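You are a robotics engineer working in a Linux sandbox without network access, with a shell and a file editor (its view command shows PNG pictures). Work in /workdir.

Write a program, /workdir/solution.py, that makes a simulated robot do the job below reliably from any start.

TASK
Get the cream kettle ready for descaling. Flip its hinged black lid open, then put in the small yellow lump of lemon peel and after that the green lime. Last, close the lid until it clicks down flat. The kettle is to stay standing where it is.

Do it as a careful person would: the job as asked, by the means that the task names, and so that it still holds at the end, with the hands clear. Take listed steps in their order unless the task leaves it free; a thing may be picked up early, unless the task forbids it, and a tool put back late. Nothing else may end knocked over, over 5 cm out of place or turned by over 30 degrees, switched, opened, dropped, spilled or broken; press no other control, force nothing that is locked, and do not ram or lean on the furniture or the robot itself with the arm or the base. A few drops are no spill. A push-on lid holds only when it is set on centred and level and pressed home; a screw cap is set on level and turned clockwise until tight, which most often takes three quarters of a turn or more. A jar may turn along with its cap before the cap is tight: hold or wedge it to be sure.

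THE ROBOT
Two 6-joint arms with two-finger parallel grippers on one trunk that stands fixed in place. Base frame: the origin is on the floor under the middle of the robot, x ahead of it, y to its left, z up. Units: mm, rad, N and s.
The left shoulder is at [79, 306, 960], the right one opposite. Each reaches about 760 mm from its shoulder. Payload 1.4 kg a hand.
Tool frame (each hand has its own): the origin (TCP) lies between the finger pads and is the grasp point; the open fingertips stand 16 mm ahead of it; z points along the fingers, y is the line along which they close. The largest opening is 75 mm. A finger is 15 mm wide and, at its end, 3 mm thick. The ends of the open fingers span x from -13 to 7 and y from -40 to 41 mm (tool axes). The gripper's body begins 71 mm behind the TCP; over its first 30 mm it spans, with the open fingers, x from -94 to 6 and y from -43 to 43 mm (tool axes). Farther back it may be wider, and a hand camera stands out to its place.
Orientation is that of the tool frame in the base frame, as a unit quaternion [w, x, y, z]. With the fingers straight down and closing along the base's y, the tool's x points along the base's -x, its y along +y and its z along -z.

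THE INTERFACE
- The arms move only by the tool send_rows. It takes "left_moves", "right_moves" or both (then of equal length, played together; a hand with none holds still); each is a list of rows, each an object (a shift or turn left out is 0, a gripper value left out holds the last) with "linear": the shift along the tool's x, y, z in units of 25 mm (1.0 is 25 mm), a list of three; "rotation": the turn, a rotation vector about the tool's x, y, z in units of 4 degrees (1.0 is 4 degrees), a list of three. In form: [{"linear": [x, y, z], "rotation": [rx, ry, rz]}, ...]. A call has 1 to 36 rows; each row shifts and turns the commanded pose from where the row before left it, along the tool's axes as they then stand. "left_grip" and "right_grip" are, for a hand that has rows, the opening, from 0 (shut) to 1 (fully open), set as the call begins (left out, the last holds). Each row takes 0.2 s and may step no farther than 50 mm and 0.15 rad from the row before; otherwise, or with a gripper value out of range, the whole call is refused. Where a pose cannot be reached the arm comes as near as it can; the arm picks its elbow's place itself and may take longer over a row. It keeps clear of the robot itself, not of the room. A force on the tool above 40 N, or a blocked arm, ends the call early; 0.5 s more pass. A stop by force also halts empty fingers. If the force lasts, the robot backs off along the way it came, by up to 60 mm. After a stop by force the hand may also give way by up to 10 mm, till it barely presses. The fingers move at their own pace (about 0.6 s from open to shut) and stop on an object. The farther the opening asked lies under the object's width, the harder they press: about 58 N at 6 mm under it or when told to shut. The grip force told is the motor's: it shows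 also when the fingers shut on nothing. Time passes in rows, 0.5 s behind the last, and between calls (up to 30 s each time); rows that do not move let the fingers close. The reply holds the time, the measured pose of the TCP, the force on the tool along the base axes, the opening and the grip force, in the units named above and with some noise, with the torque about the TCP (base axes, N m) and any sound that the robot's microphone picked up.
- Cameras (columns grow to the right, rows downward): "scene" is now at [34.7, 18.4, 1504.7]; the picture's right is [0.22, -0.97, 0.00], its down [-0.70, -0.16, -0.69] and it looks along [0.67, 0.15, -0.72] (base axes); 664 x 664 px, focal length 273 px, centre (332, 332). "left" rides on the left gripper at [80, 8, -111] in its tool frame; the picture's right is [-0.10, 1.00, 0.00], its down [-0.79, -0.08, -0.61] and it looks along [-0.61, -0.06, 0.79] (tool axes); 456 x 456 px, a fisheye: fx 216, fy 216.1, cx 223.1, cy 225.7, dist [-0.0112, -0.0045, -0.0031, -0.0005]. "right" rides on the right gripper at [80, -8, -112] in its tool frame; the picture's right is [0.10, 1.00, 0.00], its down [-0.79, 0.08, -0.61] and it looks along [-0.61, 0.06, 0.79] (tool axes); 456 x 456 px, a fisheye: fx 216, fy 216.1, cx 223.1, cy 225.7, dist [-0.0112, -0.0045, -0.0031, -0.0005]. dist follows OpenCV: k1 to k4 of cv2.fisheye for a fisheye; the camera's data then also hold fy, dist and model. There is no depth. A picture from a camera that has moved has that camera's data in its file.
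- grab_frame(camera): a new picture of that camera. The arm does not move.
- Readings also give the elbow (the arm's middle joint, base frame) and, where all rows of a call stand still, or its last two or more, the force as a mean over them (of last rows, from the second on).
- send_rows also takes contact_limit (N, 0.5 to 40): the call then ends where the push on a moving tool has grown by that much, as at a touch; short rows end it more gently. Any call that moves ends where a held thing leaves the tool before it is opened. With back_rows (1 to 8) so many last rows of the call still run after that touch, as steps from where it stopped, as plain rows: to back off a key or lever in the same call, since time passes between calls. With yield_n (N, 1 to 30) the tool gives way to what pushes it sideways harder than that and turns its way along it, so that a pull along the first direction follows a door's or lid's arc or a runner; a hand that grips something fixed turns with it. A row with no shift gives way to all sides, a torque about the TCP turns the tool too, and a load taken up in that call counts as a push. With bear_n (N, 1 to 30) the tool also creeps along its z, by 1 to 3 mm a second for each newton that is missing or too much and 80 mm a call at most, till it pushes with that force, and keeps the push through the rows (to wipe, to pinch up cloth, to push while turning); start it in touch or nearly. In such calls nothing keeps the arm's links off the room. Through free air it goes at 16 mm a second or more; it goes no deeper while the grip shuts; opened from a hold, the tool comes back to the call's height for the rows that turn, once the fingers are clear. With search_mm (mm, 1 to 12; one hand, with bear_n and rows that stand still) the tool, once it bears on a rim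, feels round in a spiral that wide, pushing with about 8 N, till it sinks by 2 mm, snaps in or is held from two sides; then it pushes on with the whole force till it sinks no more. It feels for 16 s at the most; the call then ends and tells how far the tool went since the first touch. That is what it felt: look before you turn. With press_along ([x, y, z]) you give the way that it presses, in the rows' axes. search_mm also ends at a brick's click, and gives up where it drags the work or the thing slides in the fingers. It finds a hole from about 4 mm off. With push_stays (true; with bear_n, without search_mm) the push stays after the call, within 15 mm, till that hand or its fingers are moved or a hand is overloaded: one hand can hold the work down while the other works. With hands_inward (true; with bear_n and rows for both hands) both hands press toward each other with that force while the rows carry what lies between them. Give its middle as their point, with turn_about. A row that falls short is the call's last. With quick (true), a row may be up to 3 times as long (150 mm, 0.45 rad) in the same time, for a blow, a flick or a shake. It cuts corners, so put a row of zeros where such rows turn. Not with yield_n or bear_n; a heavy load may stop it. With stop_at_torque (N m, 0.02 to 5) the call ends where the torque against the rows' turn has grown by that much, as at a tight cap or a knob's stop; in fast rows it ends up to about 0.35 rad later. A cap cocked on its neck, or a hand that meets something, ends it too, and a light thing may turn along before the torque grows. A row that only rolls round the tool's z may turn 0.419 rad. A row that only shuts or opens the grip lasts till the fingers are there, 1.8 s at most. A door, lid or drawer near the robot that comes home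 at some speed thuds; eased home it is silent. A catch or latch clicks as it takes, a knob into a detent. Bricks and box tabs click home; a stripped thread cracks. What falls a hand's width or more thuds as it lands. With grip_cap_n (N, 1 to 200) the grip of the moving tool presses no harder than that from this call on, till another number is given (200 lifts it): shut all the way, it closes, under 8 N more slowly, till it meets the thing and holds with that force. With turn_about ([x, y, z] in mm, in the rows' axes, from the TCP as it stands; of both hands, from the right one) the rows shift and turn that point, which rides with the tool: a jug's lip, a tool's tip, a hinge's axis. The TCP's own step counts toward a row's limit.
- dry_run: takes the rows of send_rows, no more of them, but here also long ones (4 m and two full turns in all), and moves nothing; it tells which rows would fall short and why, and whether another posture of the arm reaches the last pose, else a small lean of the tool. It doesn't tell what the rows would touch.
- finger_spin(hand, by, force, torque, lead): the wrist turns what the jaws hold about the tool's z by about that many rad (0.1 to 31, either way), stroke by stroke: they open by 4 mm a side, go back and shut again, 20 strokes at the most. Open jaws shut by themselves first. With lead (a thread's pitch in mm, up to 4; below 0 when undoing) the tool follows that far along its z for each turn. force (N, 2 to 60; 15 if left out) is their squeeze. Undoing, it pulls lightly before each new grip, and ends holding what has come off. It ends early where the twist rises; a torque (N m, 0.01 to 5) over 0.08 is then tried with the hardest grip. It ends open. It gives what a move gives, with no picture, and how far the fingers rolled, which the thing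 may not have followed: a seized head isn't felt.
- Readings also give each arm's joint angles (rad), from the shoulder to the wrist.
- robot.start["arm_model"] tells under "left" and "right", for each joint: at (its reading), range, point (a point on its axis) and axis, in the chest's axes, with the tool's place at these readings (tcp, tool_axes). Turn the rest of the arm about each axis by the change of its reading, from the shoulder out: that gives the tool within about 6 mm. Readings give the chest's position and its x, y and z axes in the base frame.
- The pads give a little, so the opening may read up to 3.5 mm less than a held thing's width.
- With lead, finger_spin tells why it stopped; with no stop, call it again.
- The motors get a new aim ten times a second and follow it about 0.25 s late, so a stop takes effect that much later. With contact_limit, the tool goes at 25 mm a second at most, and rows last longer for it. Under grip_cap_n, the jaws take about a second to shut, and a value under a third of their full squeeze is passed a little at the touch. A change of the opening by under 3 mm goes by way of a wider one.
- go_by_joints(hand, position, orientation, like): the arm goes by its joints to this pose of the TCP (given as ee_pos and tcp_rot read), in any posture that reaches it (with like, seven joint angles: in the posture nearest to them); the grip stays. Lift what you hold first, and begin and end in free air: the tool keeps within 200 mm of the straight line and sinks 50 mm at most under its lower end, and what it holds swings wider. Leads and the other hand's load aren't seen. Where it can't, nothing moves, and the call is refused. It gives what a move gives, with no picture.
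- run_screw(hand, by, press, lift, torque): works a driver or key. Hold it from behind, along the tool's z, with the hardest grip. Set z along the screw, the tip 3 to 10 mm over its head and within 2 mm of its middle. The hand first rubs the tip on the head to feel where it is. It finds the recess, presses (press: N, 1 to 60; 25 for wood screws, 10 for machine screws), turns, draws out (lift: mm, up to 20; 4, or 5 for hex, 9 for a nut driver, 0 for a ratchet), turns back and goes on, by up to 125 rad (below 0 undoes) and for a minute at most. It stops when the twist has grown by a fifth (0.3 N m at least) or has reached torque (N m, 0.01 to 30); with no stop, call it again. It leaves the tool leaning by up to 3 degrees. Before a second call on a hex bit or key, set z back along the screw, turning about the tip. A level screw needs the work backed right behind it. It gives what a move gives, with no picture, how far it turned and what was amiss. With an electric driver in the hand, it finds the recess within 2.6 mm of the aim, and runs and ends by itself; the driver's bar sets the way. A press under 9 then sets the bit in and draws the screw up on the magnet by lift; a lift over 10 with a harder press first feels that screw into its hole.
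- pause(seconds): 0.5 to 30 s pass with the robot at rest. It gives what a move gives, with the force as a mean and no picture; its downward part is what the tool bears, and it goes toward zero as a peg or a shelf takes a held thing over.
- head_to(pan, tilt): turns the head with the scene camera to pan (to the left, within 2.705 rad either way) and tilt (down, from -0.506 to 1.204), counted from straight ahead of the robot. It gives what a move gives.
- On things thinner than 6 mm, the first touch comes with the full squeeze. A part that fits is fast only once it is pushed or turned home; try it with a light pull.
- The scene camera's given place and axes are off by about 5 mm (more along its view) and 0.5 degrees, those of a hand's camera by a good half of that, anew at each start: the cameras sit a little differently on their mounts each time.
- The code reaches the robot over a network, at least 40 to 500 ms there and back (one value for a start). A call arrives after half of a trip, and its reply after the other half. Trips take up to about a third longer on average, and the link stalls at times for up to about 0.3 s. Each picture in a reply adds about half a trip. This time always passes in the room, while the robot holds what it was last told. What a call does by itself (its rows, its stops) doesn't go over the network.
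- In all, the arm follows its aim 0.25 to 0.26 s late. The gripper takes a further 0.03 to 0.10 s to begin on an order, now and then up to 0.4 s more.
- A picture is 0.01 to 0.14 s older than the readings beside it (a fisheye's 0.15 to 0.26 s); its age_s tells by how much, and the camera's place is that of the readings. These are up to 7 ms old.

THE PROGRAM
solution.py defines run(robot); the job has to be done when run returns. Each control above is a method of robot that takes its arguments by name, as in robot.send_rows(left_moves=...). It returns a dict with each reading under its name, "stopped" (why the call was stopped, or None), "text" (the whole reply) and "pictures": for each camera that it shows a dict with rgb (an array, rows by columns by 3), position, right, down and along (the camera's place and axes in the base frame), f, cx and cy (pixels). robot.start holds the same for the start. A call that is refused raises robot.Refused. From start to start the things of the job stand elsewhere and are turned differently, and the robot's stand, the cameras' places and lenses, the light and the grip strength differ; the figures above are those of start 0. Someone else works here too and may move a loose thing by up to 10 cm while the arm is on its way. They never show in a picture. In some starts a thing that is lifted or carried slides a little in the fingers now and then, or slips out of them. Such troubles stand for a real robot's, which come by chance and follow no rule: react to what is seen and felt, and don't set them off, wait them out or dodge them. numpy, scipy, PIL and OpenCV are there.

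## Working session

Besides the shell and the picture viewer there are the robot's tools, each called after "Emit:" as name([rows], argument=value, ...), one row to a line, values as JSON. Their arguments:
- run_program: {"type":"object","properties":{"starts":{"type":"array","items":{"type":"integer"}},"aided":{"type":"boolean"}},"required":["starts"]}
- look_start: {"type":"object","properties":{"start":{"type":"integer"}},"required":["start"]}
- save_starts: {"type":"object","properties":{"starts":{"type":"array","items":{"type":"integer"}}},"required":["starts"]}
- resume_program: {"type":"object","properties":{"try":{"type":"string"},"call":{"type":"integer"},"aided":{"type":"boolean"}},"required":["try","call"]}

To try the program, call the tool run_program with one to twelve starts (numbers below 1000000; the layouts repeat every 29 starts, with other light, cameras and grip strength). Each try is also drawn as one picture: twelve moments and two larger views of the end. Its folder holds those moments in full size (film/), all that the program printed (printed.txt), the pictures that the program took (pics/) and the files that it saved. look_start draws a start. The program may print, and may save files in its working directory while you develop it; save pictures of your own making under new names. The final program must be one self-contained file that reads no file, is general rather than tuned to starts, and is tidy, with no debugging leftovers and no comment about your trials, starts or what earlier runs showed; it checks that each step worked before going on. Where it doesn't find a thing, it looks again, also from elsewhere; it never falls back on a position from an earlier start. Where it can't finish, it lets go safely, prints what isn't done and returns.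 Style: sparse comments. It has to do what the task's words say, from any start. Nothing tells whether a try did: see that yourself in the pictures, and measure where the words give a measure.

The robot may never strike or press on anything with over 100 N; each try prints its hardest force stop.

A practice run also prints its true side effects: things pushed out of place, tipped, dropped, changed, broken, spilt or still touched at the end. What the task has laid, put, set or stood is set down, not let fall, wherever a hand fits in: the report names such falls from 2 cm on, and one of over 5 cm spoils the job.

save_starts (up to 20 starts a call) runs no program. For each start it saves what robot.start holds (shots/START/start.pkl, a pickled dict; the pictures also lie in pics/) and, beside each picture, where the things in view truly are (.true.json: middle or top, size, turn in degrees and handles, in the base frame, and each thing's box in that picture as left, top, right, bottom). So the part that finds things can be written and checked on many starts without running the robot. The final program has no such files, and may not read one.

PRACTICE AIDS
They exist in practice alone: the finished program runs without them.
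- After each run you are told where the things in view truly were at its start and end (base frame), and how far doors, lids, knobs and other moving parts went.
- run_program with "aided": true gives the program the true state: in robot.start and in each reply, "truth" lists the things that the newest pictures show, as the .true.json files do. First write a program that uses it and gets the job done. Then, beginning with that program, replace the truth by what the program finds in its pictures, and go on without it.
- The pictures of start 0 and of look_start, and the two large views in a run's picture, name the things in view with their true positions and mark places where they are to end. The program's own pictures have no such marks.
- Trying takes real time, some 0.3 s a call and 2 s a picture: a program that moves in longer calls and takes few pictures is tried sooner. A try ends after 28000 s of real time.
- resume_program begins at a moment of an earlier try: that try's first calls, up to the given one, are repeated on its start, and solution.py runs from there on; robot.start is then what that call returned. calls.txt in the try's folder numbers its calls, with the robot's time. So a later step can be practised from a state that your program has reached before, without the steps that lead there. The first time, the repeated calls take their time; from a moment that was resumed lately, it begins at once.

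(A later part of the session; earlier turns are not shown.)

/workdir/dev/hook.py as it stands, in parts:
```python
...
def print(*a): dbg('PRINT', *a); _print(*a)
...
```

```bash
cd /workdir; cat src/e_job.py; cat dev/hook.py; cat dev/lg.py; cat dev/sm.py
```

```text
# ---------------------------------------------------------------- the job

STAYS_OPEN = 74 * DEG
FLAT = 3 * DEG


class Job:
    def __init__(self, robot):
        self.robot, self.room = robot, Room()
        self.arms = self.room.arms
        self.arms.update({side: Arm(robot, side, self.room) for side in SIDES})
        self.inside = set()
        self.over_mouth = set()
        self.taken_from = self.knob_hold = None

    # Looking

    def survey(self):
        """Parks the hands and sees from the head where things are."""
        for arm in self.arms.values():
            arm.park()
        for pan, tilt in ((None, None), (0.35, 0.75), (-0.35, 0.75), (0.0, 1.0)):
            if pan is not None:
                self.robot.head_to(pan=pan, tilt=tilt)
            picture = Picture(self.robot.grab_frame(camera="scene")["pictures"]["scene"])
            fit = self.room.kettle and fit_from_head(picture, self.room.kettle)
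            if not fit or fit.quality < 0.68:
                fit = max([find_kettle(picture), fit or None][:1 + bool(fit)], key=lambda each: each.quality)
            dbg_fit("survey", fit)  #DEV
            if fit.quality > 0.55:
                self.room.kettle, self.room.things = fit.found(), find_things(picture)
                self.room.posts = find_posts(picture) or self.room.posts
                dbg_room(self.room)  #DEV
                return
        raise Trouble("the kettle is not to be seen")

    def new_fit(self, arm, lid_spread):
        x = [*(-turn(-arm.error[3:]) @ arm.error[:3]), *-arm.error[3:], 0]
        return KettleFit(arm.look(), self.room.kettle, arm.reading[0], [9, 9, 9, 0.05, 0.05, 0.05, lid_spread], x)

    def sight_kettle(self, arm, first=False, lid_spread=1e-4):
        """Learns from a hand's camera how that hand truly stands to the kettle."""
        fit = self.new_fit(arm, lid_spread).search(first)
        if not first and fit.quality < 0.6:
            fit.search(True)
        dbg_fit("sight " + arm.side, fit)  #DEV
        if fit.quality < 0.4 or norm(fit.x[:3]) > 40:
            raise Trouble("the hand's camera doesn't show the kettle where it was")
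        arm.error = np.concatenate([-turn(-fit.x[3:6]) @ fit.x[:3], -fit.x[3:6]])
        return fit

    def sight_fruit(self, arm, name, within):
        """The same, for a fruit on the counter."""
        picture, thing = arm.look(), self.room.things[name]
        expected = thing.centre - arm.error[:3]
        blobs = [(blob.doubt(name, blob.eye + blob.ray * norm(expected - blob.eye)), blob) for blob in find_blobs(picture)
                 if norm(blob.by_size(name) - expected) < within]
        doubt, blob = min(blobs, key=lambda each: each[0], default=(np.inf, None))
        dbg("sight fruit", name, doubt, blob and thing.centre - blob.by_size(name), blob and (blob.major / blob.minor, blob.on_light, blob.green_to_red, blob.vividness))  #DEV
        if doubt > 14:
            raise Trouble(f"the {name} is not where it was")
        arm.error[:3] = thing.centre - blob.by_size(name)

    def sight_load(self, arm, name, picture):
        """Checks that the hand still has the fruit, and notes where in the fingers."""
        p, axes = arm.reading
        expected = p + axes @ arm.load[:3]
        seen = [blob.eye + blob.ray * norm(expected - blob.eye) for blob in find_blobs(picture)
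                if norm(blob.by_size(name) - expected) < 40]
        if seen:
            arm.load[:3] = axes.T @ (min(seen, key=lambda centre: norm(centre - expected)) - p)
        dbg("load", len(seen), arm.load, arm.width)  #DEV
        self.feel_load(arm, name)

    def feel_load(self, arm, name):
        if arm.width < 0.55 * SIZES[name][2]:
            arm.load = None
            raise Trouble(f"the hand doesn't have the {name}")

    def look_round(self, name):
        """Looks for a fruit with the hands' cameras, from both sides of the kettle. True if it is found."""
        for side, (p, axes) in [(side, view) for side in SIDES for view in plan_views(self.room, side)]:
            arm = self.arms[side]
            for other in self.arms.values():
                if other is not arm:
                    other.park()
            arm.travel(p, axes)
            try:
                picture = self.sight_kettle(arm, first=True).picture
            except Trouble:
                picture = arm.look()
            picture.position, picture.axes = (arm.pose[0] + turn(arm.error[3:]) @ (picture.position - arm.reading[0]),
                                              turn(arm.error[3:]) @ picture.axes)
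            seen = find_things(picture)
            if name in seen:
                self.room.things[name] = seen[name]
                arm.park()
                return True
        return False

    # The lid

    def take_knob(self, arm, hold):
        kettle = self.room.kettle
        loose = 0.06 if kettle.lid > FLAT else 1e-4
        for first, back in ((True, 1.0), (False, 0.35)):
            p, axes = (v[0] for v in knob_poses(kettle, *hold, [kettle.lid]))
            if first:
                arm.travel(p + axes @ BACK_OFF, axes, KNOB_OPENING)
            else:
                arm.settle(p + back * axes @ BACK_OFF, axes, within=4, tries=1)
            kettle.lid = self.sight_kettle(arm, first, loose).lid
        arm.settle(*(v[0] for v in knob_poses(kettle, *hold, [kettle.lid])), step=8)
        dbg_look(arm, "at knob")  #DEV
        arm.grip(0, 15)
        if not 15 < arm.width < 30:
            raise Trouble("the fingers missed the knob")
        self.knob_hold = arm, hold

    def swing_lid(self, goal):
        """Turns the lid by the knob, which keeps the place in the fingers that it has now."""
        (arm, hold), kettle = self.knob_hold, self.room.kettle
        angles = np.linspace(kettle.lid, goal, int(abs(goal - kettle.lid) / (3 * DEG)) + 2)
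        knobs, axes = kettle.to_base(swung(KNOB, angles)), knob_poses(kettle, *hold, angles)[1]
        turns = axes @ axes[0].T
        p0 = arm.pose[0]  #DEV
        arm.follow(knobs + turns @ (arm.pose[0] - knobs[0]), turns @ arm.pose[1])
        kettle.lid = goal
        dbg("swing", goal / DEG, knobs[-1] + turns[-1] @ (p0 - knobs[0]) - arm.pose[0])  #DEV
        if arm.width < 8:
            raise Trouble("the knob slipped out of the fingers")

    def leave_knob(self):
        arm, self.knob_hold = self.knob_hold[0], None
        arm.grip(KNOB_OPENING)
        p, axes = arm.pose
        arm.follow(p + axes @ BACK_OFF, axes)
        return arm

    def open_with_two_hands(self, plan):
        kettle, pusher = self.room.kettle, self.arms[plan.side]
        handover = plan.lift.hold[3]
        self.take_knob(self.arms[plan.lift.side], plan.lift.hold)
        self.swing_lid(handover)
        p, axes = push_poses(kettle, plan.axes, plan.sideways, [plan.entry, handover - 3 * DEG])
        ahead = axes[0, :, 2]
        pusher.travel(p[0] - 75 * ahead, axes[0], 0)
        self.sight_kettle(pusher, True, 0.06)
        pusher.settle(p[0] - 40 * ahead, axes[0], within=3, tries=1)
        self.sight_kettle(pusher, False, 0.06)
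        pusher.settle(p[0], axes[0], within=3, tries=1, step=8)
        pusher.follow(p[1], axes[1], 5)
        dbg_look(pusher, "under lid")  #DEV
        self.leave_knob().park()
        kettle.lid = handover
        for goal in (80 * DEG, 85 * DEG, 90 * DEG):
            p, axes = push_poses(kettle, plan.axes, plan.sideways, np.linspace(kettle.lid, goal, 12))
            pusher.follow(p, axes, 6)
            p, axes = push_poses(kettle, plan.axes, plan.sideways, [60 * DEG])
            pusher.follow(p, axes, 8, rests=3)
            kettle.lid = LID_OPEN
            if self.lid_seen_by(pusher) > STAYS_OPEN:
                break
            kettle.lid = 60 * DEG
        pusher.follow(p[0] - 75 * ahead, axes[0])

    def lid_seen_by(self, arm):
        fit = self.new_fit(arm, 0.1).search(False).find_lid().refine([4, 3, 2])
        dbg_fit("lid by " + arm.side, fit)  #DEV
        return fit.lid

    def open_lid(self):
        if self.room.kettle.lid > STAYS_OPEN:
            return
        self.room.kettle.lid = 0.0
        plan = cheapest(plan_knob(self.room, side, LID_OPEN) for side in SIDES)
        pair = cheapest(plan_two_hands(self.room, side) for side in SIDES) if plan.cost > 3 else Plan()
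        dbg("open", vars(plan), vars(pair))  #DEV
        if pair.cost + 1 < plan.cost:
            self.open_with_two_hands(pair)
        elif plan.cost < np.inf:
            self.take_knob(self.arms[plan.side], plan.hold)
            self.swing_lid(LID_OPEN - DEG)
            self.leave_knob()
        else:
            raise Trouble("no hand can swing the lid")
        self.survey()
        if self.room.kettle.lid < STAYS_OPEN:
            raise Trouble("the lid didn't stay open")

    def close_by_hook(self, plan):
        arm, kettle = self.arms[plan.side], self.room.kettle
        p, axes = hook_poses(kettle, *plan.hook)
        arm.travel(p[0], axes[0], FULL_OPENING)
        kettle.lid = self.sight_kettle(arm, True, 0.06).lid
        p, axes = hook_poses(kettle, *plan.hook)
        arm.settle((p[0] + p[1]) / 2, axes[0], within=3, tries=1)
        kettle.lid = self.sight_kettle(arm, False, 0.06).lid
        p, axes = hook_poses(kettle, *plan.hook)
        arm.settle(p[1], axes[1], within=2, tries=2, step=8)
        dbg_look(arm, "hook")  #DEV
        arm.follow(p[2:], axes[2:], 5, rests=3)
        kettle.lid = 0.0
        return arm

    def press_lid(self):
        plan = cheapest(plan_press(self.room, side) for side in SIDES)
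        if plan.cost == np.inf:
            raise Trouble("no hand can press the lid")
        arm = self.arms[plan.side]
        for other in self.arms.values():
            if other is not arm:
                other.park()
        arm.travel(plan.p[0], plan.axes, 10)
        self.sight_kettle(arm, True, 0.05)
        arm.settle(plan.p[0] - 20 * UP, plan.axes)
        arm.follow(plan.p[1] - 6 * UP, plan.axes, 4, contact_limit=18)
        arm.follow(plan.p[0], plan.axes)
        return arm

    def close_lid(self):
        for arm in self.arms.values():
            arm.heard = ""
        if self.room.kettle.lid > 45 * DEG:
            plan = cheapest(plan_knob(self.room, side, LID_OPEN) for side in SIDES)
            hook = cheapest(plan_hook(self.room, side) for side in SIDES) if plan.cost > 3 else Plan()
            dbg("close", vars(plan), vars(hook))  #DEV
            if hook.cost + 1 < plan.cost:
                arm = self.close_by_hook(hook)
            elif plan.cost < np.inf:
                self.take_knob(self.arms[plan.side], plan.hold)
                self.swing_lid(0.0)
                for beyond in (-2 * DEG, -4 * DEG):
                    if "click" not in self.knob_hold[0].heard:
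                        self.swing_lid(beyond)
                self.room.kettle.lid = 0.0
                arm = self.leave_knob()
            else:
                raise Trouble("no hand can swing the lid")
        else:
            arm = self.press_lid()
        lid = self.lid_seen_by(arm)
        if lid > FLAT * (2 if "click" in arm.heard else 1):
            raise Trouble("the lid isn't down flat")
        self.survey()
        if self.room.kettle.lid > 15 * DEG:
            raise Trouble("the lid isn't shut")

    # The fruit

    def pick(self, name, plan):
        arm, thing = self.arms[plan.side], self.room.things[name]
        p = grasp_point(thing, plan.axes, plan.held, plan.opening)
        hover = hover_over(p, plan.axes)
        arm.travel(hover, plan.axes, plan.opening)
        self.sight_fruit(arm, name, 50)
        arm.settle(p + 0.45 * (hover - p), plan.axes, within=3, tries=1)
        self.sight_fruit(arm, name, 25)
        arm.settle(p + 0.15 * (hover - p), plan.axes, tries=2, step=8)
        sink = 5 * UP * (name == PEEL)
        arm.follow(p - sink, plan.axes, 5)
        self.sight_fruit(arm, name, 25)
        dbg("at fruit", p - arm.pose[0], plan.axes.T @ (p - arm.pose[0]))  #DEV
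        if norm(p - arm.pose[0]) > 4:
            arm.follow(p - sink, plan.axes, 5)
        arm.grip(0, 18)
        if not 0.8 * thing.size[2] < arm.width < thing.size[0] + 5:
            raise Trouble(f"the fingers missed the {name}")
        held = arm.pose[1].T @ (thing.centre - arm.pose[0]) * [1, 0, 1]
        arm.load, self.taken_from = np.append(held, thing.size[0] / 2), self.room.things.pop(name)
        arm.follow(np.array([p + 15 * UP, hover]), plan.axes, 10)
        self.sight_load(arm, name, arm.look())
        return arm

    def set_down(self, arm, thing):
        """Lays the fruit that the arm holds on the counter, where thing is."""
        self.room.things[thing.name] = thing
        plan = plan_pick(self.room, arm.side, thing.name)
        del self.room.things[thing.name]
        if plan.cost == np.inf:
            raise Trouble(f"there is no place to lay the {thing.name}")
        p = thing.centre - plan.axes @ arm.load[:3]
        error = arm.error * [0, 0, 1, 0, 0, 0]
        arm.travel(hover_over(p, plan.axes), plan.axes)
        arm.error = error
        arm.settle(p + 12 * UP, plan.axes, within=3, tries=1)
        arm.follow(p - 2 * UP, plan.axes, 4)
        arm.grip(plan.opening)
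        arm.load = None
        arm.follow(hover_over(p, plan.axes), plan.axes, 10)

    def fetch(self, name):
        """Returns an arm that holds the fruit and can bring it to the kettle, or None if the fruit is nowhere."""
        for _ in range(7):
            if name not in self.room.things and not self.look_round(name):
                return None
            picks = [plan_pick(self.room, side, name) for side in SIDES]
            drops = [plan_drop(self.room, side, np.append(HOLDS[name][0], SIZES[name][0] / 2), SIZES[name][1]) for side in SIDES]
            dbg("fetch", name, [p.cost for p in picks], [d.cost for d in drops])  #DEV
            pick, drop = min(zip(picks, drops), key=lambda pair: pair[0].cost + pair[1].cost)
            if pick.cost + drop.cost < np.inf:
                dbg_plan(pick)  #DEV
                return self.pick(name, pick)
            pick = cheapest(picks)
            if pick.cost < np.inf:
                spot = plan_relay(self.room, name)
                self.set_down(self.pick(name, pick), spot)
            else:
                self.drag(name)
            self.survey()
        raise Trouble(f"the {name} is out of reach")

    def drag(self, name):
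        raise Trouble(f"the {name} is out of reach")

    def drop(self, arm, name):
        kettle = self.room.kettle
        plan = plan_drop(self.room, arm.side, arm.load, arm.width)
        if plan.cost == np.inf:
            self.set_down(arm, self.taken_from)
            raise Trouble(f"the {arm.side} hand can't bring the {name} to the kettle")
        dbg_plan(plan)  #DEV
        way, axes = drop_poses(kettle, plan.place, plan.axes, arm.load[:3])
        arm.travel(way[0], plan.axes)
        self.sight_load(arm, name, self.sight_kettle(arm, True, 0.03).picture)
        arm.settle(way[1], plan.axes, within=4, tries=1)
        self.sight_load(arm, name, self.sight_kettle(arm, False, 0.03).picture)
        way, axes = drop_poses(kettle, plan.place, plan.axes, arm.load[:3])
        self.over_mouth.add(name)
        arm.follow(way[2:], axes[2:], 12)
        arm.settle(way[3], plan.axes, within=3, tries=2)
        dbg_look(arm, "release")  #DEV
        self.feel_load(arm, name)
        arm.grip(plan.opening)
        arm.load = None
        arm.play([], rests=2)
        arm.follow(way[2::-1], axes[2::-1])

    def put_in(self, name):
        self.open_lid()
        arm = next((arm for arm in self.arms.values() if arm.load is not None), None) or self.fetch(name)
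        if arm is not None:
            self.drop(arm, name)
            self.survey()
        if name in self.room.things or name not in self.over_mouth:
            self.over_mouth.discard(name)
            raise Trouble(f"the {name} is not in the kettle")

    # Going on after trouble

    def raise_hands(self):
        self.robot.head_to(pan=0.0, tilt=0.82)
        for arm in self.arms.values():
            p, axes = arm.pose
            if p[2] < COUNTER + 60:
                arm.follow([p[0], p[1], COUNTER + 70], axes, 30, rests=0)
        self.survey()

    def recover(self):
        """Lets go of the lid, backs the hands away from what they are at, and looks again."""
        if self.knob_hold:
            if self.knob_hold[0].width > 8 and 0 < self.room.kettle.lid < STAYS_OPEN:
                self.swing_lid(0.0)
            self.leave_knob()
        for arm in self.arms.values():
            if not arm.parked:
                if arm.load is not None and arm.width < 12:
                    arm.load = None
                if arm.load is None and 3 < arm.width < KNOB_OPENING - 10:
                    arm.grip(KNOB_OPENING)
                arm.follow(*plan_escape(self.room, arm.side, *arm.pose, arm.width, arm.load))
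        self.survey()

    def attempt(self, step, tries=6):
        for count in range(tries):
            try:
                if count:
                    self.recover()
                step()
                return True
            except (Trouble, self.robot.Refused) as trouble:
                print(f"{trouble}")
        return False

    def let_go(self):
        self.recover()
        for arm in self.arms.values():
            if arm.load is not None:
                self.set_down(arm, self.taken_from)
                arm.park()


def run(robot):
    job = Job(robot)
    steps = {"find the kettle": job.raise_hands, "open the lid": job.open_lid,
             "put in the lemon peel": lambda: job.put_in(PEEL), "put in the lime": lambda: job.put_in(LIME),
             "close the lid": job.close_lid}
    for done, step in enumerate(steps.values()):
        if not job.attempt(step):
            job.attempt(job.let_go, 2)
            print("Not done: " + ", ".join(list(steps)[done:]) + ".")
            return
    print("Done: the lemon peel and the lime are in the kettle, and its lid is shut.")


# ---- dev only
import pickle, time, traceback
np.set_printoptions(precision=1, suppress=True, linewidth=200)
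_S = dict(truth={}, n=0, t=0, fits=[], calls=0)
def _f(x):
    if isinstance(x, (float, np.floating)): return f"{x:.2f}"
    if isinstance(x, dict): return "{" + " ".join(f"{k}={_f(v)}" for k, v in x.items()) + "}"
    if isinstance(x, (list, tuple)): return "(" + " ".join(map(_f, x)) + ")"
    if isinstance(x, np.ndarray) and x.shape == (3, 3): return _ang(x)
    if isinstance(x, Plan): return _f(vars(x))
    return str(x)
def _ang(R):
    h = np.arctan2(R[1, 2], R[0, 2]); p = -np.arcsin(R[2, 2]); L = aim(h, p).T @ R
    return "hpr" + str(np.round(np.degrees([h, p, np.arctan2(L[1, 0], L[0, 0])])).astype(int).tolist())
_print = print
def dbg(*a):
    with open('log.txt', 'a') as f: _print(f"[{_S['calls']} {_S['t']:.0f}s]", *map(_f, a), file=f)
def print(*a): dbg('PRINT', *a); _print(*a)
def dbg_plan(p): dbg("plan", p)
def _truth():
    T = _S['truth']; o = ''
    if 'kettle' in T:
        k = T['kettle']; y = k['yaw'] * DEG
        o += f" TRUE foot {np.array(k['centre']) - [31 * np.cos(y), 31 * np.sin(y), 98]} yaw {k['yaw']:.0f}"
    if 'kettle lid' in T: o += f" lid {T['kettle lid']['now']}"
    return o
def dbg_fit(tag, fit):
    dbg(tag, f"q {fit.quality:.2f} shift {fit.x[:3]} turn {fit.x[3:6] / DEG} lid {fit.lid / DEG:.1f}" + _truth())
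    if hasattr(fit, 'debug'):
        points, part, pixels, normals, miss, w = fit.debug
        im = cv2.resize(fit.picture.rgb[:, :, ::-1].astype(np.uint8), None, fx=2, fy=2)
        im[cv2.resize(fit.picture.usable, None, fx=2, fy=2) == 0, 0] = 120
        for p, m, ww in zip(pixels, miss, w):
            cv2.circle(im, tuple(int(v) for v in np.round(2 * p + .5)), 1, (0, 255, 0) if abs(m) < 1.3 and ww > .3 else (0, 0, 255), -1)
        if fit.picture.dist is None:
            c = (2 * pixels.mean(0)).astype(int); im = im[max(c[1] - 250, 0):c[1] + 250, max(c[0] - 250, 0):c[0] + 250]
        else: im = im[::-1, ::-1]
        cv2.imwrite(f"fit_{_S['calls']:03d}.jpg", im)
    _S['fits'].append(dict(call=_S['calls'], tag=tag, kettle=(fit.kettle.foot, fit.kettle.yaw, fit.kettle.lid), pivot=fit.pivot, x=fit.x, spread=fit.spread,
                           data=_S['pic'], usable=np.packbits(fit.picture.usable), truth=dict(_S['truth']), quality=fit.quality))
def dbg_room(r):
    dbg("room", r.kettle.foot, f"yaw {r.kettle.yaw / DEG:.1f}", {n: (t.centre, _S['truth'].get(n, {}).get('centre')) for n, t in r.things.items()})
def dbg_joints(arm, reply):
    _S.setdefault('joints', []).append((_S['calls'], arm.side, inverse(arm.side, *arm.command)[0], inverse(arm.side, *arm.reading)[0], np.array(reply[arm.side + '_joint angles']), arm.command, arm.reading, np.array(reply[arm.side + '_force'])))
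def dbg_look(arm, tag):
    if LOOKS: arm.robot.grab_frame(camera=arm.side); dbg(tag, _truth())
class _Spy:
    def __init__(s, r): s.r = r; s.start = r.start; s.Refused = r.Refused
    def __getattr__(s, name):
        def call(**k):
            o = getattr(s.r, name)(**k); _S['calls'] += 1; _S['t'] = o.get('time', _S['t'])
            if o.get('pictures'):
                _S['pic'] = list(o['pictures'].values())[0]
                for t in o.get('truth') or []: _S['truth'][t['name']] = t
            odd = [key for key in o if 'reach' in key]
            if name == 'send_rows':
                side = 'left' if 'left_moves' in k else 'right'
                if VERBOSE or o['stopped'] or odd or o.get('heard') or side + '_grip' in k:
                    dbg('  ', side, len(k[side + '_moves']), 'rows', np.array(o[side + '_ee_pos']), 'F', np.array(o[side + '_force']), 'w', o[side + '_grip_width'], o.get('heard') or '', o['stopped'] or '', odd or '')
            return o
        return call
_run = run
def run(robot):
    t0 = time.process_time()
    try: _run(_Spy(robot))
    except Exception: print(traceback.format_exc())
    finally:
        pickle.dump(_S['fits'], open('fits.pkl', 'wb')); pickle.dump(_S.get('joints'), open('joints.pkl', 'wb')); print('cpu', round(time.process_time() - t0), 'calls', _S['calls'], 'time', _S['t'])
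import sys,re
# lg.py run [pattern]: log with the truth shown only when it changes
pat=sys.argv[2] if len(sys.argv)>2 else '.'
last=None
for l in open(f'/workdir/runs/{sys.argv[1]}/log.txt'):
    l=l.rstrip();m=re.search(r' TRUE foot (.*yaw \S+)( lid \S+)?',l);ch=False
    if m:
        ch=m.group(1)!=last;last=m.group(1)
        l=l[:m.start()]+(' TRUE '+m.group(1) if ch else '')+(' T'+m.group(2).strip() if m.group(2) else '')
    if ' mount ' in l or ' room ' in l and 'room' not in pat: continue
    if ch or re.search(pat,l): print(re.sub(r'\s+',' ',l)[:200])
import sys,re,glob,os
# sm.py NNN: what was out of the ordinary in each try
for d in sorted(glob.glob(f'/workdir/runs/{sys.argv[1]}_*'),key=lambda s:int(s.split('start')[1])):
    L=open(d+'/log.txt').read().splitlines();o=[]
    for l in L:
        l=re.sub(r'\s+',' ',l);l=re.sub(r' TRUE.*','',l)
        m=re.search(r' q (\S+)',l)
        if m and float(m.group(1))<0.62: o.append(l[:100])
        elif 'PRINT' in l and 'Done' not in l and 'cpu' not in l or 'reach' in l: o.append(l[:170])
    W=[re.search(r' w (\S+)',l).group(1)[:-1] for l in L if ' 2 rows' in l and ' w ' in l]
    Ld=[re.sub(r'\s+',' ',l.split('load')[1]) for l in L if '] load' in l]
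    print(os.path.basename(d),L[-1].split('PRINT')[-1],'thuds',sum('thud' in l for l in L),'clicks',sum('click' in l for l in L),'w',' '.join(W))
    if len(sys.argv)>2: print('    ',';'.join(Ld))
    for l in o: print('    ',l)
```

```bash
cd /workdir; ls runs | tail -20; python3 dev/lg.py 024_start27 | head -90
```

```text
019_start4
019_start7
019_start9
020_start2
021_start0
021_start2
022_start2
022_start3
022_start4
022_start7
023_start4
024_start10
024_start13
024_start15
024_start22
024_start23
024_start25
024_start27
024_start5
024_start8
[6 11s] survey q 0.90 shift [ 3.9 0.7 -3.3] turn [-0. -0. -2.2] lid 0.6 TRUE [553.2 11.6 914. ] yaw 55 Tlid -0.0
[6 11s] open {cost=0.11 side=left hold=(4.45 0.44 0.44 1.43)} {cost=inf}
[7 20s] left 23 rows [ 506.7 46.9 1187.1] F [-5. 1.5 -5.3] w 51.70
[8 20s] sight left q 0.85 shift [-6.7 -5.5 17.7] turn [-3.2 -3.7 -2. ] lid 0.0 Tlid -0.0
[9 23s] settle [ 0.3 -2.2 -2.8]
[10 23s] sight left q 0.74 shift [-8.5 -5.9 18.4] turn [-3. -3.4 -1.8] lid 0.0 Tlid -0.0
[11 25s] settle [ 1.4 -1.6 -1.2]
[12 27s] settle [-0.5 1. -0.4]
[13 30s] left 2 rows [ 533.5 -1.8 1160.7] F [-2.1 1.5 -0.5] w 23.10
[14 37s] swing 81.00 [ 1. -2.7 6. ]
[15 38s] left 2 rows [ 585.3 74.8 1204. ] F [-2.6 1.5 -0.2] w 52.20
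[18 46s] survey q 0.89 shift [ 4.9 0.6 -4.1] turn [-0.1 -0.1 0.2] lid 81.5 TRUE [561.5 17.7 914. ] yaw 46 Tlid 82.0
[18 46s] fetch lemon peel (3.14 inf) (0.94 0.90)
[18 46s] plan {cost=3.14 side=left axes=hpr[-21, 39, 0] held=[ 3.5 0. 11.5] opening=52.00}
[19 54s] left 21 rows [661.9 194.1 984.5] F [-7.1 1.6 -1.7] w 52.20
[20 54s] sight fruit lemon peel 0.05 [-15.2 6.5 -24.4] (1.16 1.00 0.90 0.69)
[21 57s] settle [ 3.4 -2.2 -12.2]
[23 58s] sight fruit lemon peel inf None None
[23 58s] PRINT the lemon peel is not where it was
[24 59s] left 8 rows [700.6 179.2 969.1] F [-4. 0. -2.6] w 52.20 stopped in row 1 (left hand): the force on the tool passed its limit at 40 N (the readings are from after the stop); the commanded pose
[24 59s] PRINT the left arm was stopped: stopped in row 1 (left hand): the force on the tool passed its limit at 40 N (the readings are from after the stop); the commanded pose is now the measured one
[27 66s] survey q 0.89 shift [ 6.2 -0.1 -4.3] turn [-0.1 -0.1 -0.9] lid 81.5 Tlid 82.0
[27 66s] fetch lemon peel (3.14 inf) (0.94 0.90)
[27 66s] plan {cost=3.14 side=left axes=hpr[-21, 39, 0] held=[ 3.5 0. 11.5] opening=52.00}
[28 75s] left 21 rows [661.4 193.5 999.3] F [-5.4 1. -0.9] w 52.20
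[29 75s] sight fruit lemon peel 0.09 [-19.4 8.6 -23.9] (1.13 1.00 0.90 0.66)
[30 77s] settle [ 4.9 -0.7 -25. ]
[31 79s] left 3 rows [701.4 176.1 975.4] F [-2.3 0. -3.8] w 52.20 stopped in row 3 (left hand): the force on the tool passed its limit at 40 N (the readings are from after the stop); the commanded pos
[31 79s] PRINT the left arm was stopped: stopped in row 3 (left hand): the force on the tool passed its limit at 40 N (the readings are from after the stop); the commanded pose is now the measured one
[34 86s] survey q 0.89 shift [ 5.9 0. -4.1] turn [-0.1 -0.1 -1. ] lid 81.5 Tlid 82.0
[34 86s] fetch lemon peel (3.14 inf) (0.94 0.90)
[34 86s] plan {cost=3.14 side=left axes=hpr[-21, 39, 0] held=[ 3.5 0. 11.5] opening=52.00}
[35 95s] left 21 rows [ 663.5 192.6 1010.5] F [-2.5 0.8 -0.2] w 52.20
[36 95s] sight fruit lemon peel 0.09 [-21. 9.1 -23.7] (1.12 1.00 0.90 0.65)
[37 97s] settle [ 5.1 -0.5 -43.8]
[38 99s] left 4 rows [697.8 176. 981.8] F [-8.7 0.7 -9.4] w 52.20 stopped in row 4 (left hand): the force on the tool passed its limit at 40 N (the readings are from after the stop); the commanded pos
[38 99s] PRINT the left arm was stopped: stopped in row 4 (left hand): the force on the tool passed its limit at 40 N (the readings are from after the stop); the commanded pose is now the measured one
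[41 106s] survey q 0.89 shift [ 6.1 0. -4.2] turn [-0.1 -0.1 -1. ] lid 81.5 Tlid 82.0
[41 106s] fetch lemon peel (3.11 inf) (0.94 0.90)
[41 106s] plan {cost=3.11 side=left axes=hpr[-21, 39, 0] held=[ 3.5 0. 11.5] opening=52.00}
[42 114s] left 21 rows [ 667.6 191.1 1025.1] F [-4.8 1. -2. ] w 52.20
[43 114s] sight fruit lemon peel 0.10 [-21.5 9.5 -23.6] (1.09 1.00 0.90 0.65)
[44 117s] settle [ 1.3 -1.3 -51.7]
[46 119s] sight fruit lemon peel 0.06 [-32.1 8.9 -45.1] (1.21 1.00 0.88 0.70)
[47 122s] settle [37.3 -6.3 28.2]
[48 124s] settle [38.6 -5.7 21.1]
[51 129s] sight fruit lemon peel 0.07 [-26.2 7.6 -25.5] (1.20 1.00 0.88 0.69)
[51 129s] at fruit [33.6 -5.3 3.6] [-23.7 7.1 23.6]
[53 136s] left 2 rows [705.1 170.5 950.1] F [-1.7 -0.6 4.1] w 0.00
[53 136s] PRINT the fingers missed the lemon peel
[56 143s] survey q 0.89 shift [ 6. 0. -4.2] turn [-0.1 -0.1 -1. ] lid 81.5 Tlid 82.0
[56 143s] fetch lemon peel (3.33 inf) (0.94 0.90)
[56 143s] plan {cost=3.33 side=left axes=hpr[-21, 39, 0] held=[ 3.5 0. 11.5] opening=52.00}
[57 151s] left 22 rows [656.8 194.5 983.6] F [-8.8 1.2 -2.6] w 51.90
[58 151s] sight fruit lemon peel 0.09 [-17.6 7.7 -24.2] (1.17 1.00 0.90 0.69)
[59 153s] settle [ 11.5 -4.6 -11.1]
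[61 155s] sight fruit lemon peel 0.01 [-20.5 6.3 -25.5] (1.18 1.00 0.89 0.67)
[62 157s] settle [22.3 -3.4 10.4]
[63 159s] settle [22.3 -4. 12.5]
[66 163s] sight fruit lemon peel 0.06 [-24.9 6.9 -24.6] (1.21 1.00 0.88 0.68)
[66 163s] at fruit [28.7 -5.2 5.4] [-22.2 5.5 18.9]
[68 170s] left 2 rows [706.2 169.2 950.8] F [-5.3 0.8 0.2] w 0.20
[68 170s] PRINT the fingers missed the lemon peel
[71 177s] survey q 0.89 shift [ 5.9 -0. -4.1] turn [-0.1 -0.1 -1. ] lid 81.5 Tlid 82.0
[71 177s] PRINT Not done: put in the lemon peel, put in the lime, close the lid.
[71 177s] PRINT cpu 22 calls 71 time 176.70
```

```bash
cd /workdir; python3 - <<'E'
import pickle,numpy as np
from scipy.spatial.transform import Rotation as R
np.set_printoptions(precision=1,suppress=True,linewidth=200)
J=pickle.load(open('runs/024_start27/joints.pkl','rb'))
for c,s,qc,qr,qa,cmd,rd,F in J:
    if s=='left' and 14<c<60: print(c,'cmd',cmd[0],'rd-cmd',rd[0]-cmd[0],'rot',np.degrees(R.from_matrix(rd[1]@cmd[1].T).as_rotvec()),'elb %.2f %.2f'%(qc[2],qr[2]),'F',F)
E
sed -n 19,32p runs/024_start27/calls.txt | cut -c1-400
```

```text
15 cmd [ 587.1   72.2 1203.5] rd-cmd [-1.8  2.6  0.5] rot [ 0.4  0.2 -0.3] elb 1.28 1.28 F [-2.6  1.5 -0.2]
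16 cmd [ 568.4  140.6 1197.6] rd-cmd [ 5.  -0.6 -5.6] rot [-0.   1.   0.1] elb 1.43 1.42 F [5.6 0.4 1.5]
17 cmd [ 301.3  505.3 1070.5] rd-cmd [4.1 0.9 0.7] rot [-0.1 -0.5 -0.1] elb 1.61 1.60 F [2.4 1.8 2.3]
19 cmd [664.4 190.7 981.4] rd-cmd [-2.5  3.4  3.1] rot [0.1 0.  0.9] elb 0.96 0.98 F [-7.1  1.6 -1.7]
21 cmd [696.8 177.  974.2] rd-cmd [ 1.3  2.3 16.3] rot [-0.4 -2.5 -0.1] elb 0.41 0.51 F [-14.3   1.8  -3.2]
22 cmd [694.5 175.9 962.6] rd-cmd [11.9  1.6 50.2] rot [-1.2 -7.8 -0. ] elb 0.38 0.43 F [-11.3   2.3   1.4]
24 cmd [ 649.9  196.9 1060.9] rd-cmd [ 50.7 -17.7 -91.8] rot [0.3 3.3 0.6] elb 0.80 0.48 F [-4.   0.  -2.6]
25 cmd [ 647.2  199.5 1032.7] rd-cmd [-2.3 -0.8  1.3] rot [-0.1  0.4  0.1] elb 0.84 0.83 F [13.4 -2.4  4. ]
26 cmd [ 301.6  505.  1070.5] rd-cmd [1.9 1.1 2.6] rot [-0.3 -1.9 -0.7] elb 1.61 1.61 F [2.5 1.2 1.6]
28 cmd [664.4 190.8 981.4] rd-cmd [-3.   2.7 17.9] rot [-0.2 -1.6  0.2] elb 0.96 0.99 F [-5.4  1.  -0.9]
30 cmd [697.4 175.5 972.2] rd-cmd [ 3.4  0.2 30.5] rot [-0.7 -3.8 -0.2] elb 0.41 0.41 F [-13.2   2.5   4.4]
31 cmd [693.3 176.7 948.1] rd-cmd [ 8.1 -0.6 27.3] rot [-1.3 -4.6  0.1] elb 0.42 0.48 F [-2.3  0.  -3.8]
32 cmd [ 647.4  196.7 1038.1] rd-cmd [-1.1 -1.1 14.6] rot [ 0.  -1.4  0.3] elb 0.84 0.83 F [13.5 -2.4  4.9]
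33 cmd [ 301.6  505.  1070.5] rd-cmd [2.  1.8 5.1] rot [-0.2 -3.4 -0.6] elb 1.61 1.62 F [1.5 1.2 2.1]
35 cmd [664.4 190.8 981.4] rd-cmd [-0.9  1.8 29.1] rot [-0.5 -3.3  0.5] elb 0.96 0.98 F [-2.5  0.8 -0.2]
37 cmd [697.7 175.2 971.5] rd-cmd [ 4.5 -0.2 49.9] rot [-0.8 -6.1 -0.6] elb 0.41 0.38 F [-10.7   1.2  -1.5]
38 cmd [689.9 176.8 934.7] rd-cmd [ 7.9 -0.8 47.1] rot [-0.8 -6.4 -0.6] elb 0.45 0.49 F [-8.7  0.7 -9.4]
39 cmd [ 643.8  196.5 1044.7] rd-cmd [-1.5 -0.4 34. ] rot [-0.7 -5.4  0.3] elb 0.83 0.89 F [10.3 -1.5  4.6]
40 cmd [ 301.6  505.  1070.5] rd-cmd [ 0.8  1.  -2.9] rot [-1.  -6.  -0.4] elb 1.61 1.70 F [2.9 2.2 1.7]
42 cmd [664.3 190.7 981.4] rd-cmd [ 3.3  0.4 43.7] rot [-1.2 -5.8  0.6] elb 0.96 0.98 F [-4.8  1.  -2. ]
44 cmd [699.3 174.7 969.2] rd-cmd [ 7.1  0.7 60. ] rot [-1.3 -8.2 -0.1] elb 0.42 0.49 F [-14.1   4.1  -2.9]
45 cmd [694.3 174.7 955.3] rd-cmd [ 1.7  1.1 23.6] rot [-0.6 -2.9  0.2] elb 0.39 0.46 F [-13.2   2.   -5. ]
47 cmd [699.1 172.2 959.1] rd-cmd [-5.1  3.8 -3.2] rot [0.2 0.6 0.5] elb 0.38 0.52 F [ 5.  -0.9  1.2]
48 cmd [699.1 172.1 966.1] rd-cmd [-6.4  3.3 -3.1] rot [-0.   1.   0.3] elb 0.38 0.52 F [ 4.4 -1.3  0.5]
49 cmd [699.4 173.4 965.9] rd-cmd [-5.4  2.4  3.3] rot [-0.2  0.2  0.1] elb 0.38 0.51 F [-6.7  2.1 -1.3]
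50 cmd [703.6 170.1 946.7] rd-cmd [-5.3  3.7  6.7] rot [-0.3 -0.   0.5] elb 0.38 0.52 F [-9.   1.7 -0.5]
52 cmd [707.3 170.3 927.8] rd-cmd [-5.7  3.4 22. ] rot [-0.6 -1.2  0.2] elb 0.39 0.52 F [-12.    2.1   1.8]
53 cmd [707.3 170.3 927.8] rd-cmd [-2.2  0.2 22.3] rot [-1.  -2.1 -0.1] elb 0.39 0.53 F [-1.7 -0.6  4.1]
54 cmd [ 652.   191.2 1003.5] rd-cmd [-6.3  0.6 -3.8] rot [0.3 1.3 0.5] elb 0.87 0.89 F [ 9.6 -1.9  2.6]
55 cmd [ 301.6  505.  1070.5] rd-cmd [-1.7  2.5  2.3] rot [-0.1  0.3 -0.3] elb 1.61 1.59 F [1.8 1.3 1.4]
57 cmd [665.  188.7 981.4] rd-cmd [-8.2  5.8  2.2] rot [-0.2  0.8  0.7] elb 0.95 1.00 F [-8.8  1.2 -2.6]
59 cmd [696.9 174.3 972.8] rd-cmd [-3.9  4.2 16.4] rot [-0.4 -1.7  0.1] elb 0.41 0.55 F [-15.6   3.3  -3. ]
19 54.5 s send_rows
20 54.8 s grab_frame
21 56.7 s send_rows
22 57.9 s send_rows
23 58.2 s grab_frame
24 59.3 s send_rows
25 61.5 s send_rows
26 66.3 s send_rows
27 66.6 s grab_frame
28 74.7 s send_rows
29 74.9 s grab_frame
30 77.2 s send_rows
31 79.2 s send_rows
32 81.4 s send_rows
```

```bash
cd /workdir; python3 - <<'E'
import pickle,numpy as np
from scipy.spatial.transform import Rotation as R
np.set_printoptions(precision=3,suppress=True,linewidth=200)
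J=pickle.load(open('runs/024_start27/joints.pkl','rb'))
for c,s,qc,qr,qa,cmd,rd,F in J:
    if s=='left' and 17<c<54: print(c,'cmd',qc,'act',qa[[0,1,3,4,5,6]], 'd',qr-qc)
E
cat runs/024_start27/printed.txt | cut -c1-400; ls runs/024_start27 runs/024_start27/film runs/024_start27/pics | head -80; ls dev
```

```text
19 cmd [-0.141  0.776  0.963  0.517 -0.18   0.15 ] act [ 0.138  0.761  0.977  0.518  1.4   -0.145] d [ 0.002 -0.018  0.018 -0.001  0.012 -0.007]
21 cmd [-0.159  1.085  0.411  0.774 -0.157  0.127] act [ 0.155  1.018  0.504  0.705  1.408 -0.133] d [ 0.005 -0.072  0.103 -0.075 -0.006  0.005]
22 cmd [-0.162  1.115  0.381  0.804 -0.156  0.131] act [ 0.155  1.033  0.428  0.702  1.408 -0.134] d [ 0.006 -0.082  0.045 -0.1   -0.005  0.004]
24 cmd [-0.133  0.703  0.804  0.695 -0.184  0.155] act [ 0.154  1.059  0.49   0.705  1.408 -0.134] d [-0.021  0.361 -0.323  0.016  0.024 -0.022]
25 cmd [-0.13   0.727  0.837  0.704 -0.182  0.153] act [ 0.131  0.726  0.829  0.719  1.386 -0.148] d [-0.001 -0.003 -0.003  0.012 -0.    -0.004]
26 cmd [ 0.702 -0.105  1.605  1.108  0.005 -0.006] act [-0.717 -0.117  1.613  1.087  1.538 -0.007] d [ 0.016 -0.009  0.005 -0.018 -0.036  0.012]
28 cmd [-0.141  0.776  0.963  0.517 -0.18   0.15 ] act [ 0.138  0.733  0.986  0.508  1.393 -0.148] d [ 0.004 -0.043  0.022 -0.008  0.    -0.   ]
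30 cmd [-0.162  1.089  0.411  0.769 -0.155  0.125] act [ 0.159  1.054  0.398  0.752  1.408 -0.129] d [ 0.002 -0.044  0.004 -0.027 -0.006  0.002]
31 cmd [-0.162  1.119  0.417  0.789 -0.154  0.14 ] act [ 0.159  1.056  0.483  0.702  1.41  -0.133] d [ 0.003 -0.064  0.066 -0.086 -0.007 -0.007]
32 cmd [-0.134  0.716  0.842  0.692 -0.183  0.152] act [ 0.14   0.696  0.834  0.695  1.398 -0.148] d [-0.005 -0.017 -0.015  0.006  0.011 -0.003]
33 cmd [ 0.702 -0.105  1.605  1.108  0.005 -0.006] act [-0.73  -0.131  1.623  1.072  1.518 -0.007] d [ 0.028 -0.024  0.016 -0.034 -0.056  0.011]
35 cmd [-0.141  0.776  0.963  0.517 -0.18   0.15 ] act [ 0.14   0.721  0.979  0.499  1.395 -0.143] d [ 0.002 -0.057  0.019 -0.021  0.004 -0.005]
37 cmd [-0.162  1.091  0.411  0.768 -0.155  0.125] act [ 0.161  1.03   0.393  0.742  1.408 -0.134] d [ 0.002 -0.055 -0.03  -0.021 -0.009  0.01 ]
38 cmd [-0.162  1.121  0.452  0.781 -0.151  0.121] act [ 0.161  1.033  0.497  0.71   1.412 -0.133] d [ 0.002 -0.085  0.041 -0.068 -0.007  0.012]
39 cmd [-0.136  0.707  0.829  0.716 -0.18   0.152] act [ 0.138  0.627  0.89   0.642  1.396 -0.148] d [-0.003 -0.081  0.06  -0.074  0.007 -0.004]
40 cmd [ 0.702 -0.105  1.605  1.108  0.005 -0.006] act [-0.756 -0.168  1.698  1.009  1.471 -0.002] d [ 0.053 -0.062  0.093 -0.098 -0.102  0.006]
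42 cmd [-0.141  0.776  0.965  0.517 -0.18   0.15 ] act [ 0.14   0.703  0.984  0.464  1.393 -0.14 ] d [ 0.001 -0.072  0.018 -0.052  0.003 -0.011]
44 cmd [-0.163  1.091  0.422  0.752 -0.155  0.125] act [ 0.159  0.976  0.499  0.644  1.412 -0.129] d [ 0.004 -0.113  0.072 -0.104 -0.005  0.004]
45 cmd [-0.164  1.121  0.392  0.797 -0.154  0.132] act [ 0.161  1.049  0.471  0.737  1.415 -0.129] d [ 0.003 -0.069  0.072 -0.054 -0.002 -0.002]
47 cmd [-0.165  1.127  0.381  0.776 -0.161  0.13 ] act [ 0.161  1.056  0.525  0.714  1.414 -0.129] d [ 0.003 -0.069  0.142 -0.061  0.005 -0.002]
48 cmd [-0.165  1.116  0.381  0.776 -0.164  0.136] act [ 0.161  1.047  0.518  0.723  1.403 -0.133] d [ 0.004 -0.07   0.141 -0.054 -0.001 -0.004]
49 cmd [-0.166  1.116  0.381  0.776 -0.149  0.128] act [ 0.162  1.037  0.524  0.716  1.417 -0.127] d [ 0.003 -0.075  0.132 -0.054 -0.004 -0.002]
50 cmd [-0.169  1.153  0.381  0.75  -0.156  0.132] act [ 0.164  1.075  0.51   0.698  1.414 -0.127] d [ 0.005 -0.082  0.135 -0.055 -0.001 -0.006]
52 cmd [-0.167  1.183  0.392  0.72  -0.156  0.135] act [ 0.162  1.075  0.527  0.668  1.408 -0.131] d [ 0.005 -0.105  0.132 -0.049 -0.006 -0.004]
53 cmd [-0.167  1.183  0.392  0.72  -0.156  0.135] act [ 0.164  1.084  0.52   0.653  1.401 -0.129] d [ 0.003 -0.103  0.137 -0.075 -0.011 -0.006]
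the lemon peel is not where it was
the left arm was stopped: stopped in row 1 (left hand): the force on the tool passed its limit at 40 N (the readings are from after the stop); the commanded pose is now the measured one
the left arm was stopped: stopped in row 3 (left hand): the force on the tool passed its limit at 40 N (the readings are from after the stop); the commanded pose is now the measured one
the left arm was stopped: stopped in row 4 (left hand): the force on the tool passed its limit at 40 N (the readings are from after the stop); the commanded pose is now the measured one
the fingers missed the lemon peel
the fingers missed the lemon peel
Not done: put in the lemon peel, put in the lime, close the lid.
cpu 22 calls 71 time 176.7
runs/024_start27:
calls.txt
film
film.png
fit_006.jpg
fit_008.jpg
fit_010.jpg
fit_018.jpg
fit_027.jpg
fit_034.jpg
fit_041.jpg
fit_056.jpg
fit_071.jpg
fits.pkl
joints.pkl
log.txt
pics
printed.txt
solution.py

runs/024_start27/film:
00_0s.png
01_11s.png
02_37s.png
03_46s.png
04_62s.png
05_82s.png
06_95s.png
07_115s.png
08_129s.png
09_143s.png
10_170s.png
11_177s.png

runs/024_start27/pics:
000_left.json
000_left.png
000_right.json
000_right.png
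000_scene.json
000_scene.png
007_scene.json
007_scene.png
010_left.json
010_left.png
012_left.json
012_left.png
023_scene.json
023_scene.png
026_left.json
026_left.png
029_left.json
029_left.png
034_scene.json
034_scene.png
037_left.json
037_left.png
043_scene.json
043_scene.png
046_left.json
046_left.png
052_scene.json
052_scene.png
055_left.json
055_left.png
058_left.json
058_left.png
065_left.json
065_left.png
071_scene.json
071_scene.png
074_left.json
074_left.png
077_left.json
077_left.png
083_left.json
083_left.png
089_scene.json
089_scene.png
base.py
bundle.py
crops.py
e1.py
e2.py
e3.py
e4.py
e5.py
e6.py
ed.py
finger.pkl
hook.py
kin.py
lg.py
lib.py
m0.png
m1.png
m2.png
m5.pkl
mont.py
mounts.pkl
mv.py
o1.py
o2.py
plan0.py
poses.pkl
sc.py
shape.pkl
shape.py
sm.py
summ.py
t1.py
t_col.py
t_drop.py
t_fruit.py
t_fruit2.py
t_hook.py
t_mount.py
t_mount2.py
t_mount3.py
t_one.py
t_plan.py
t_push.py
t_scene.py
t_scene2.py
t_tab.py
t_things.py
t_two.py
t_v2.py
t_v3.py
t_v4.py
t_views.py
truecam.pkl
v.png
view.py
x_collect.py
x_hook.py
x_joint.py
x_park.py
x_peel.py
x_swing.py
z.png
zoom.py
```

```bash
cd /workdir; cat dev/mv.py; python3 dev/mv.py 456 3 runs/024_start27/pics/026_left.png runs/024_start27/pics/029_left.png runs/024_start27/pics/055_left.png runs/024_start27/film/04_62s.png runs/024_start27/film/07_115s.png runs/024_start27/film/08_129s.png
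```

```text
import sys,cv2,numpy as np,glob,os
# mv.py size cols files...  (no turning for fit_*.jpg; hand pngs are turned upright)
sz=int(sys.argv[1]);cols=int(sys.argv[2]);T=[]
for g in sys.argv[3:]:
    im=cv2.imread(g)
    if g.endswith(('left.png','right.png')): im=im[::-1,::-1]
    im=cv2.resize(np.ascontiguousarray(im),(sz,sz),interpolation=cv2.INTER_AREA if im.shape[0]>sz else cv2.INTER_CUBIC)
    cv2.putText(im,g.split('/')[-3 if 'pics' in g else -2][:3]+' '+os.path.basename(g)[:-4],(5,20),0,0.6,(0,255,255),2);T.append(im)
while len(T)%cols:T.append(np.zeros_like(T[0]))
cv2.imwrite('/workdir/dev/v.png',np.vstack([np.hstack(T[j:j+cols]) for j in range(0,len(T),cols)]))
```

View /workdir/dev/v.png

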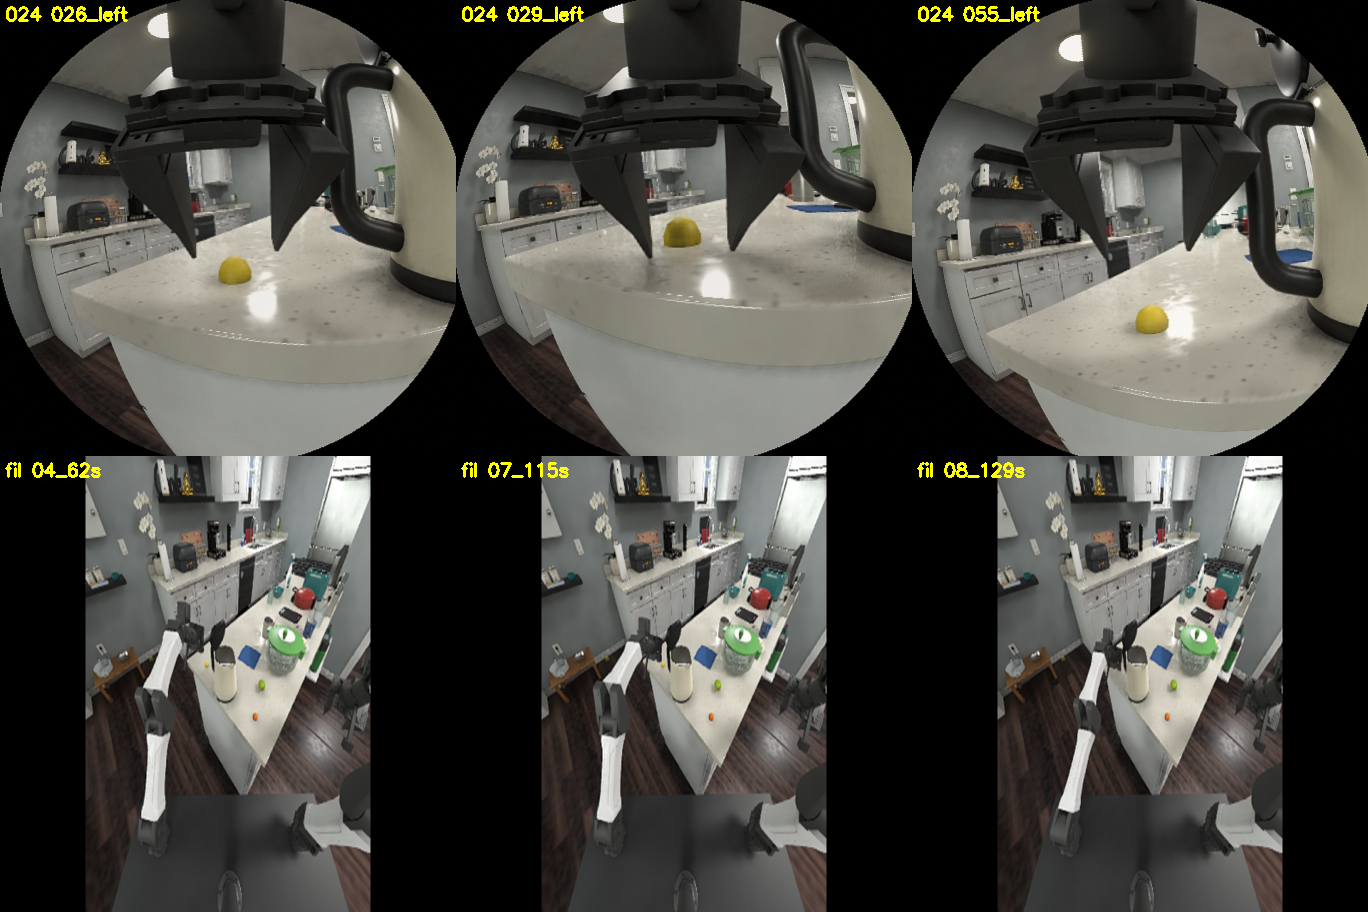

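```bash
cd /workdir; for f in 026 029 037 046 055 058 065; do python3 - <<E
import json,numpy as np
np.set_printoptions(precision=1,suppress=True)
d=json.load(open('runs/024_start27/pics/${f}_left.json'))
from scipy.spatial.transform import Rotation as R
C=np.array([d['right'],d['down'],d['along']]).T
T=np.array([[-0.10,1.0,0],[-0.79,-0.08,-0.61],[-0.61,-0.06,0.79]]).T
Rt=C@np.linalg.inv(T)
print('$f',np.array(d['position'])-Rt@[80,8,-111],'pitch',np.degrees(np.arcsin(-Rt[2,2])),d.get('age_s'))
E
done; cat dev/x_joint.py | head -40
```

```text
026 [661.6 194.  984.9] pitch 38.649994635774 0.191
029 [ 704.8  177.6 1002.5] pitch 34.7374871398516 0.202
037 [661.1 193.4 999.5] pitch 36.93647412047946 0.203
046 [ 663.4  192.3 1011. ] pitch 35.3319408120091 0.215
055 [ 667.2  190.7 1025.4] pitch 32.66687521019124 0.201
058 [692.6 176.1 968.6] pitch 40.25698778640299 0.202
065 [698.2 173.7 953.9] pitch 40.17078746283396 0.218
def run(robot):
    job=Job(robot);job.raise_hands();room=job.room
    for side in SIDES:
        arm=job.arms[side]
        p,axes=np.array([400,250*SIDES[side],1180.]),aim(-20*DEG*SIDES[side],25*DEG)
        arm.travel(p,axes);q0=inverse(side,p,axes)[0]
        for j in range(6):
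            for d in (0.06,0.05,0.04,0.02,-0.06,-0.05,-0.04,-0.02,0):
                q=q0.copy();q[j]+=d
                arm.play([forward(side,q)[:2]])
        arm.park()
```

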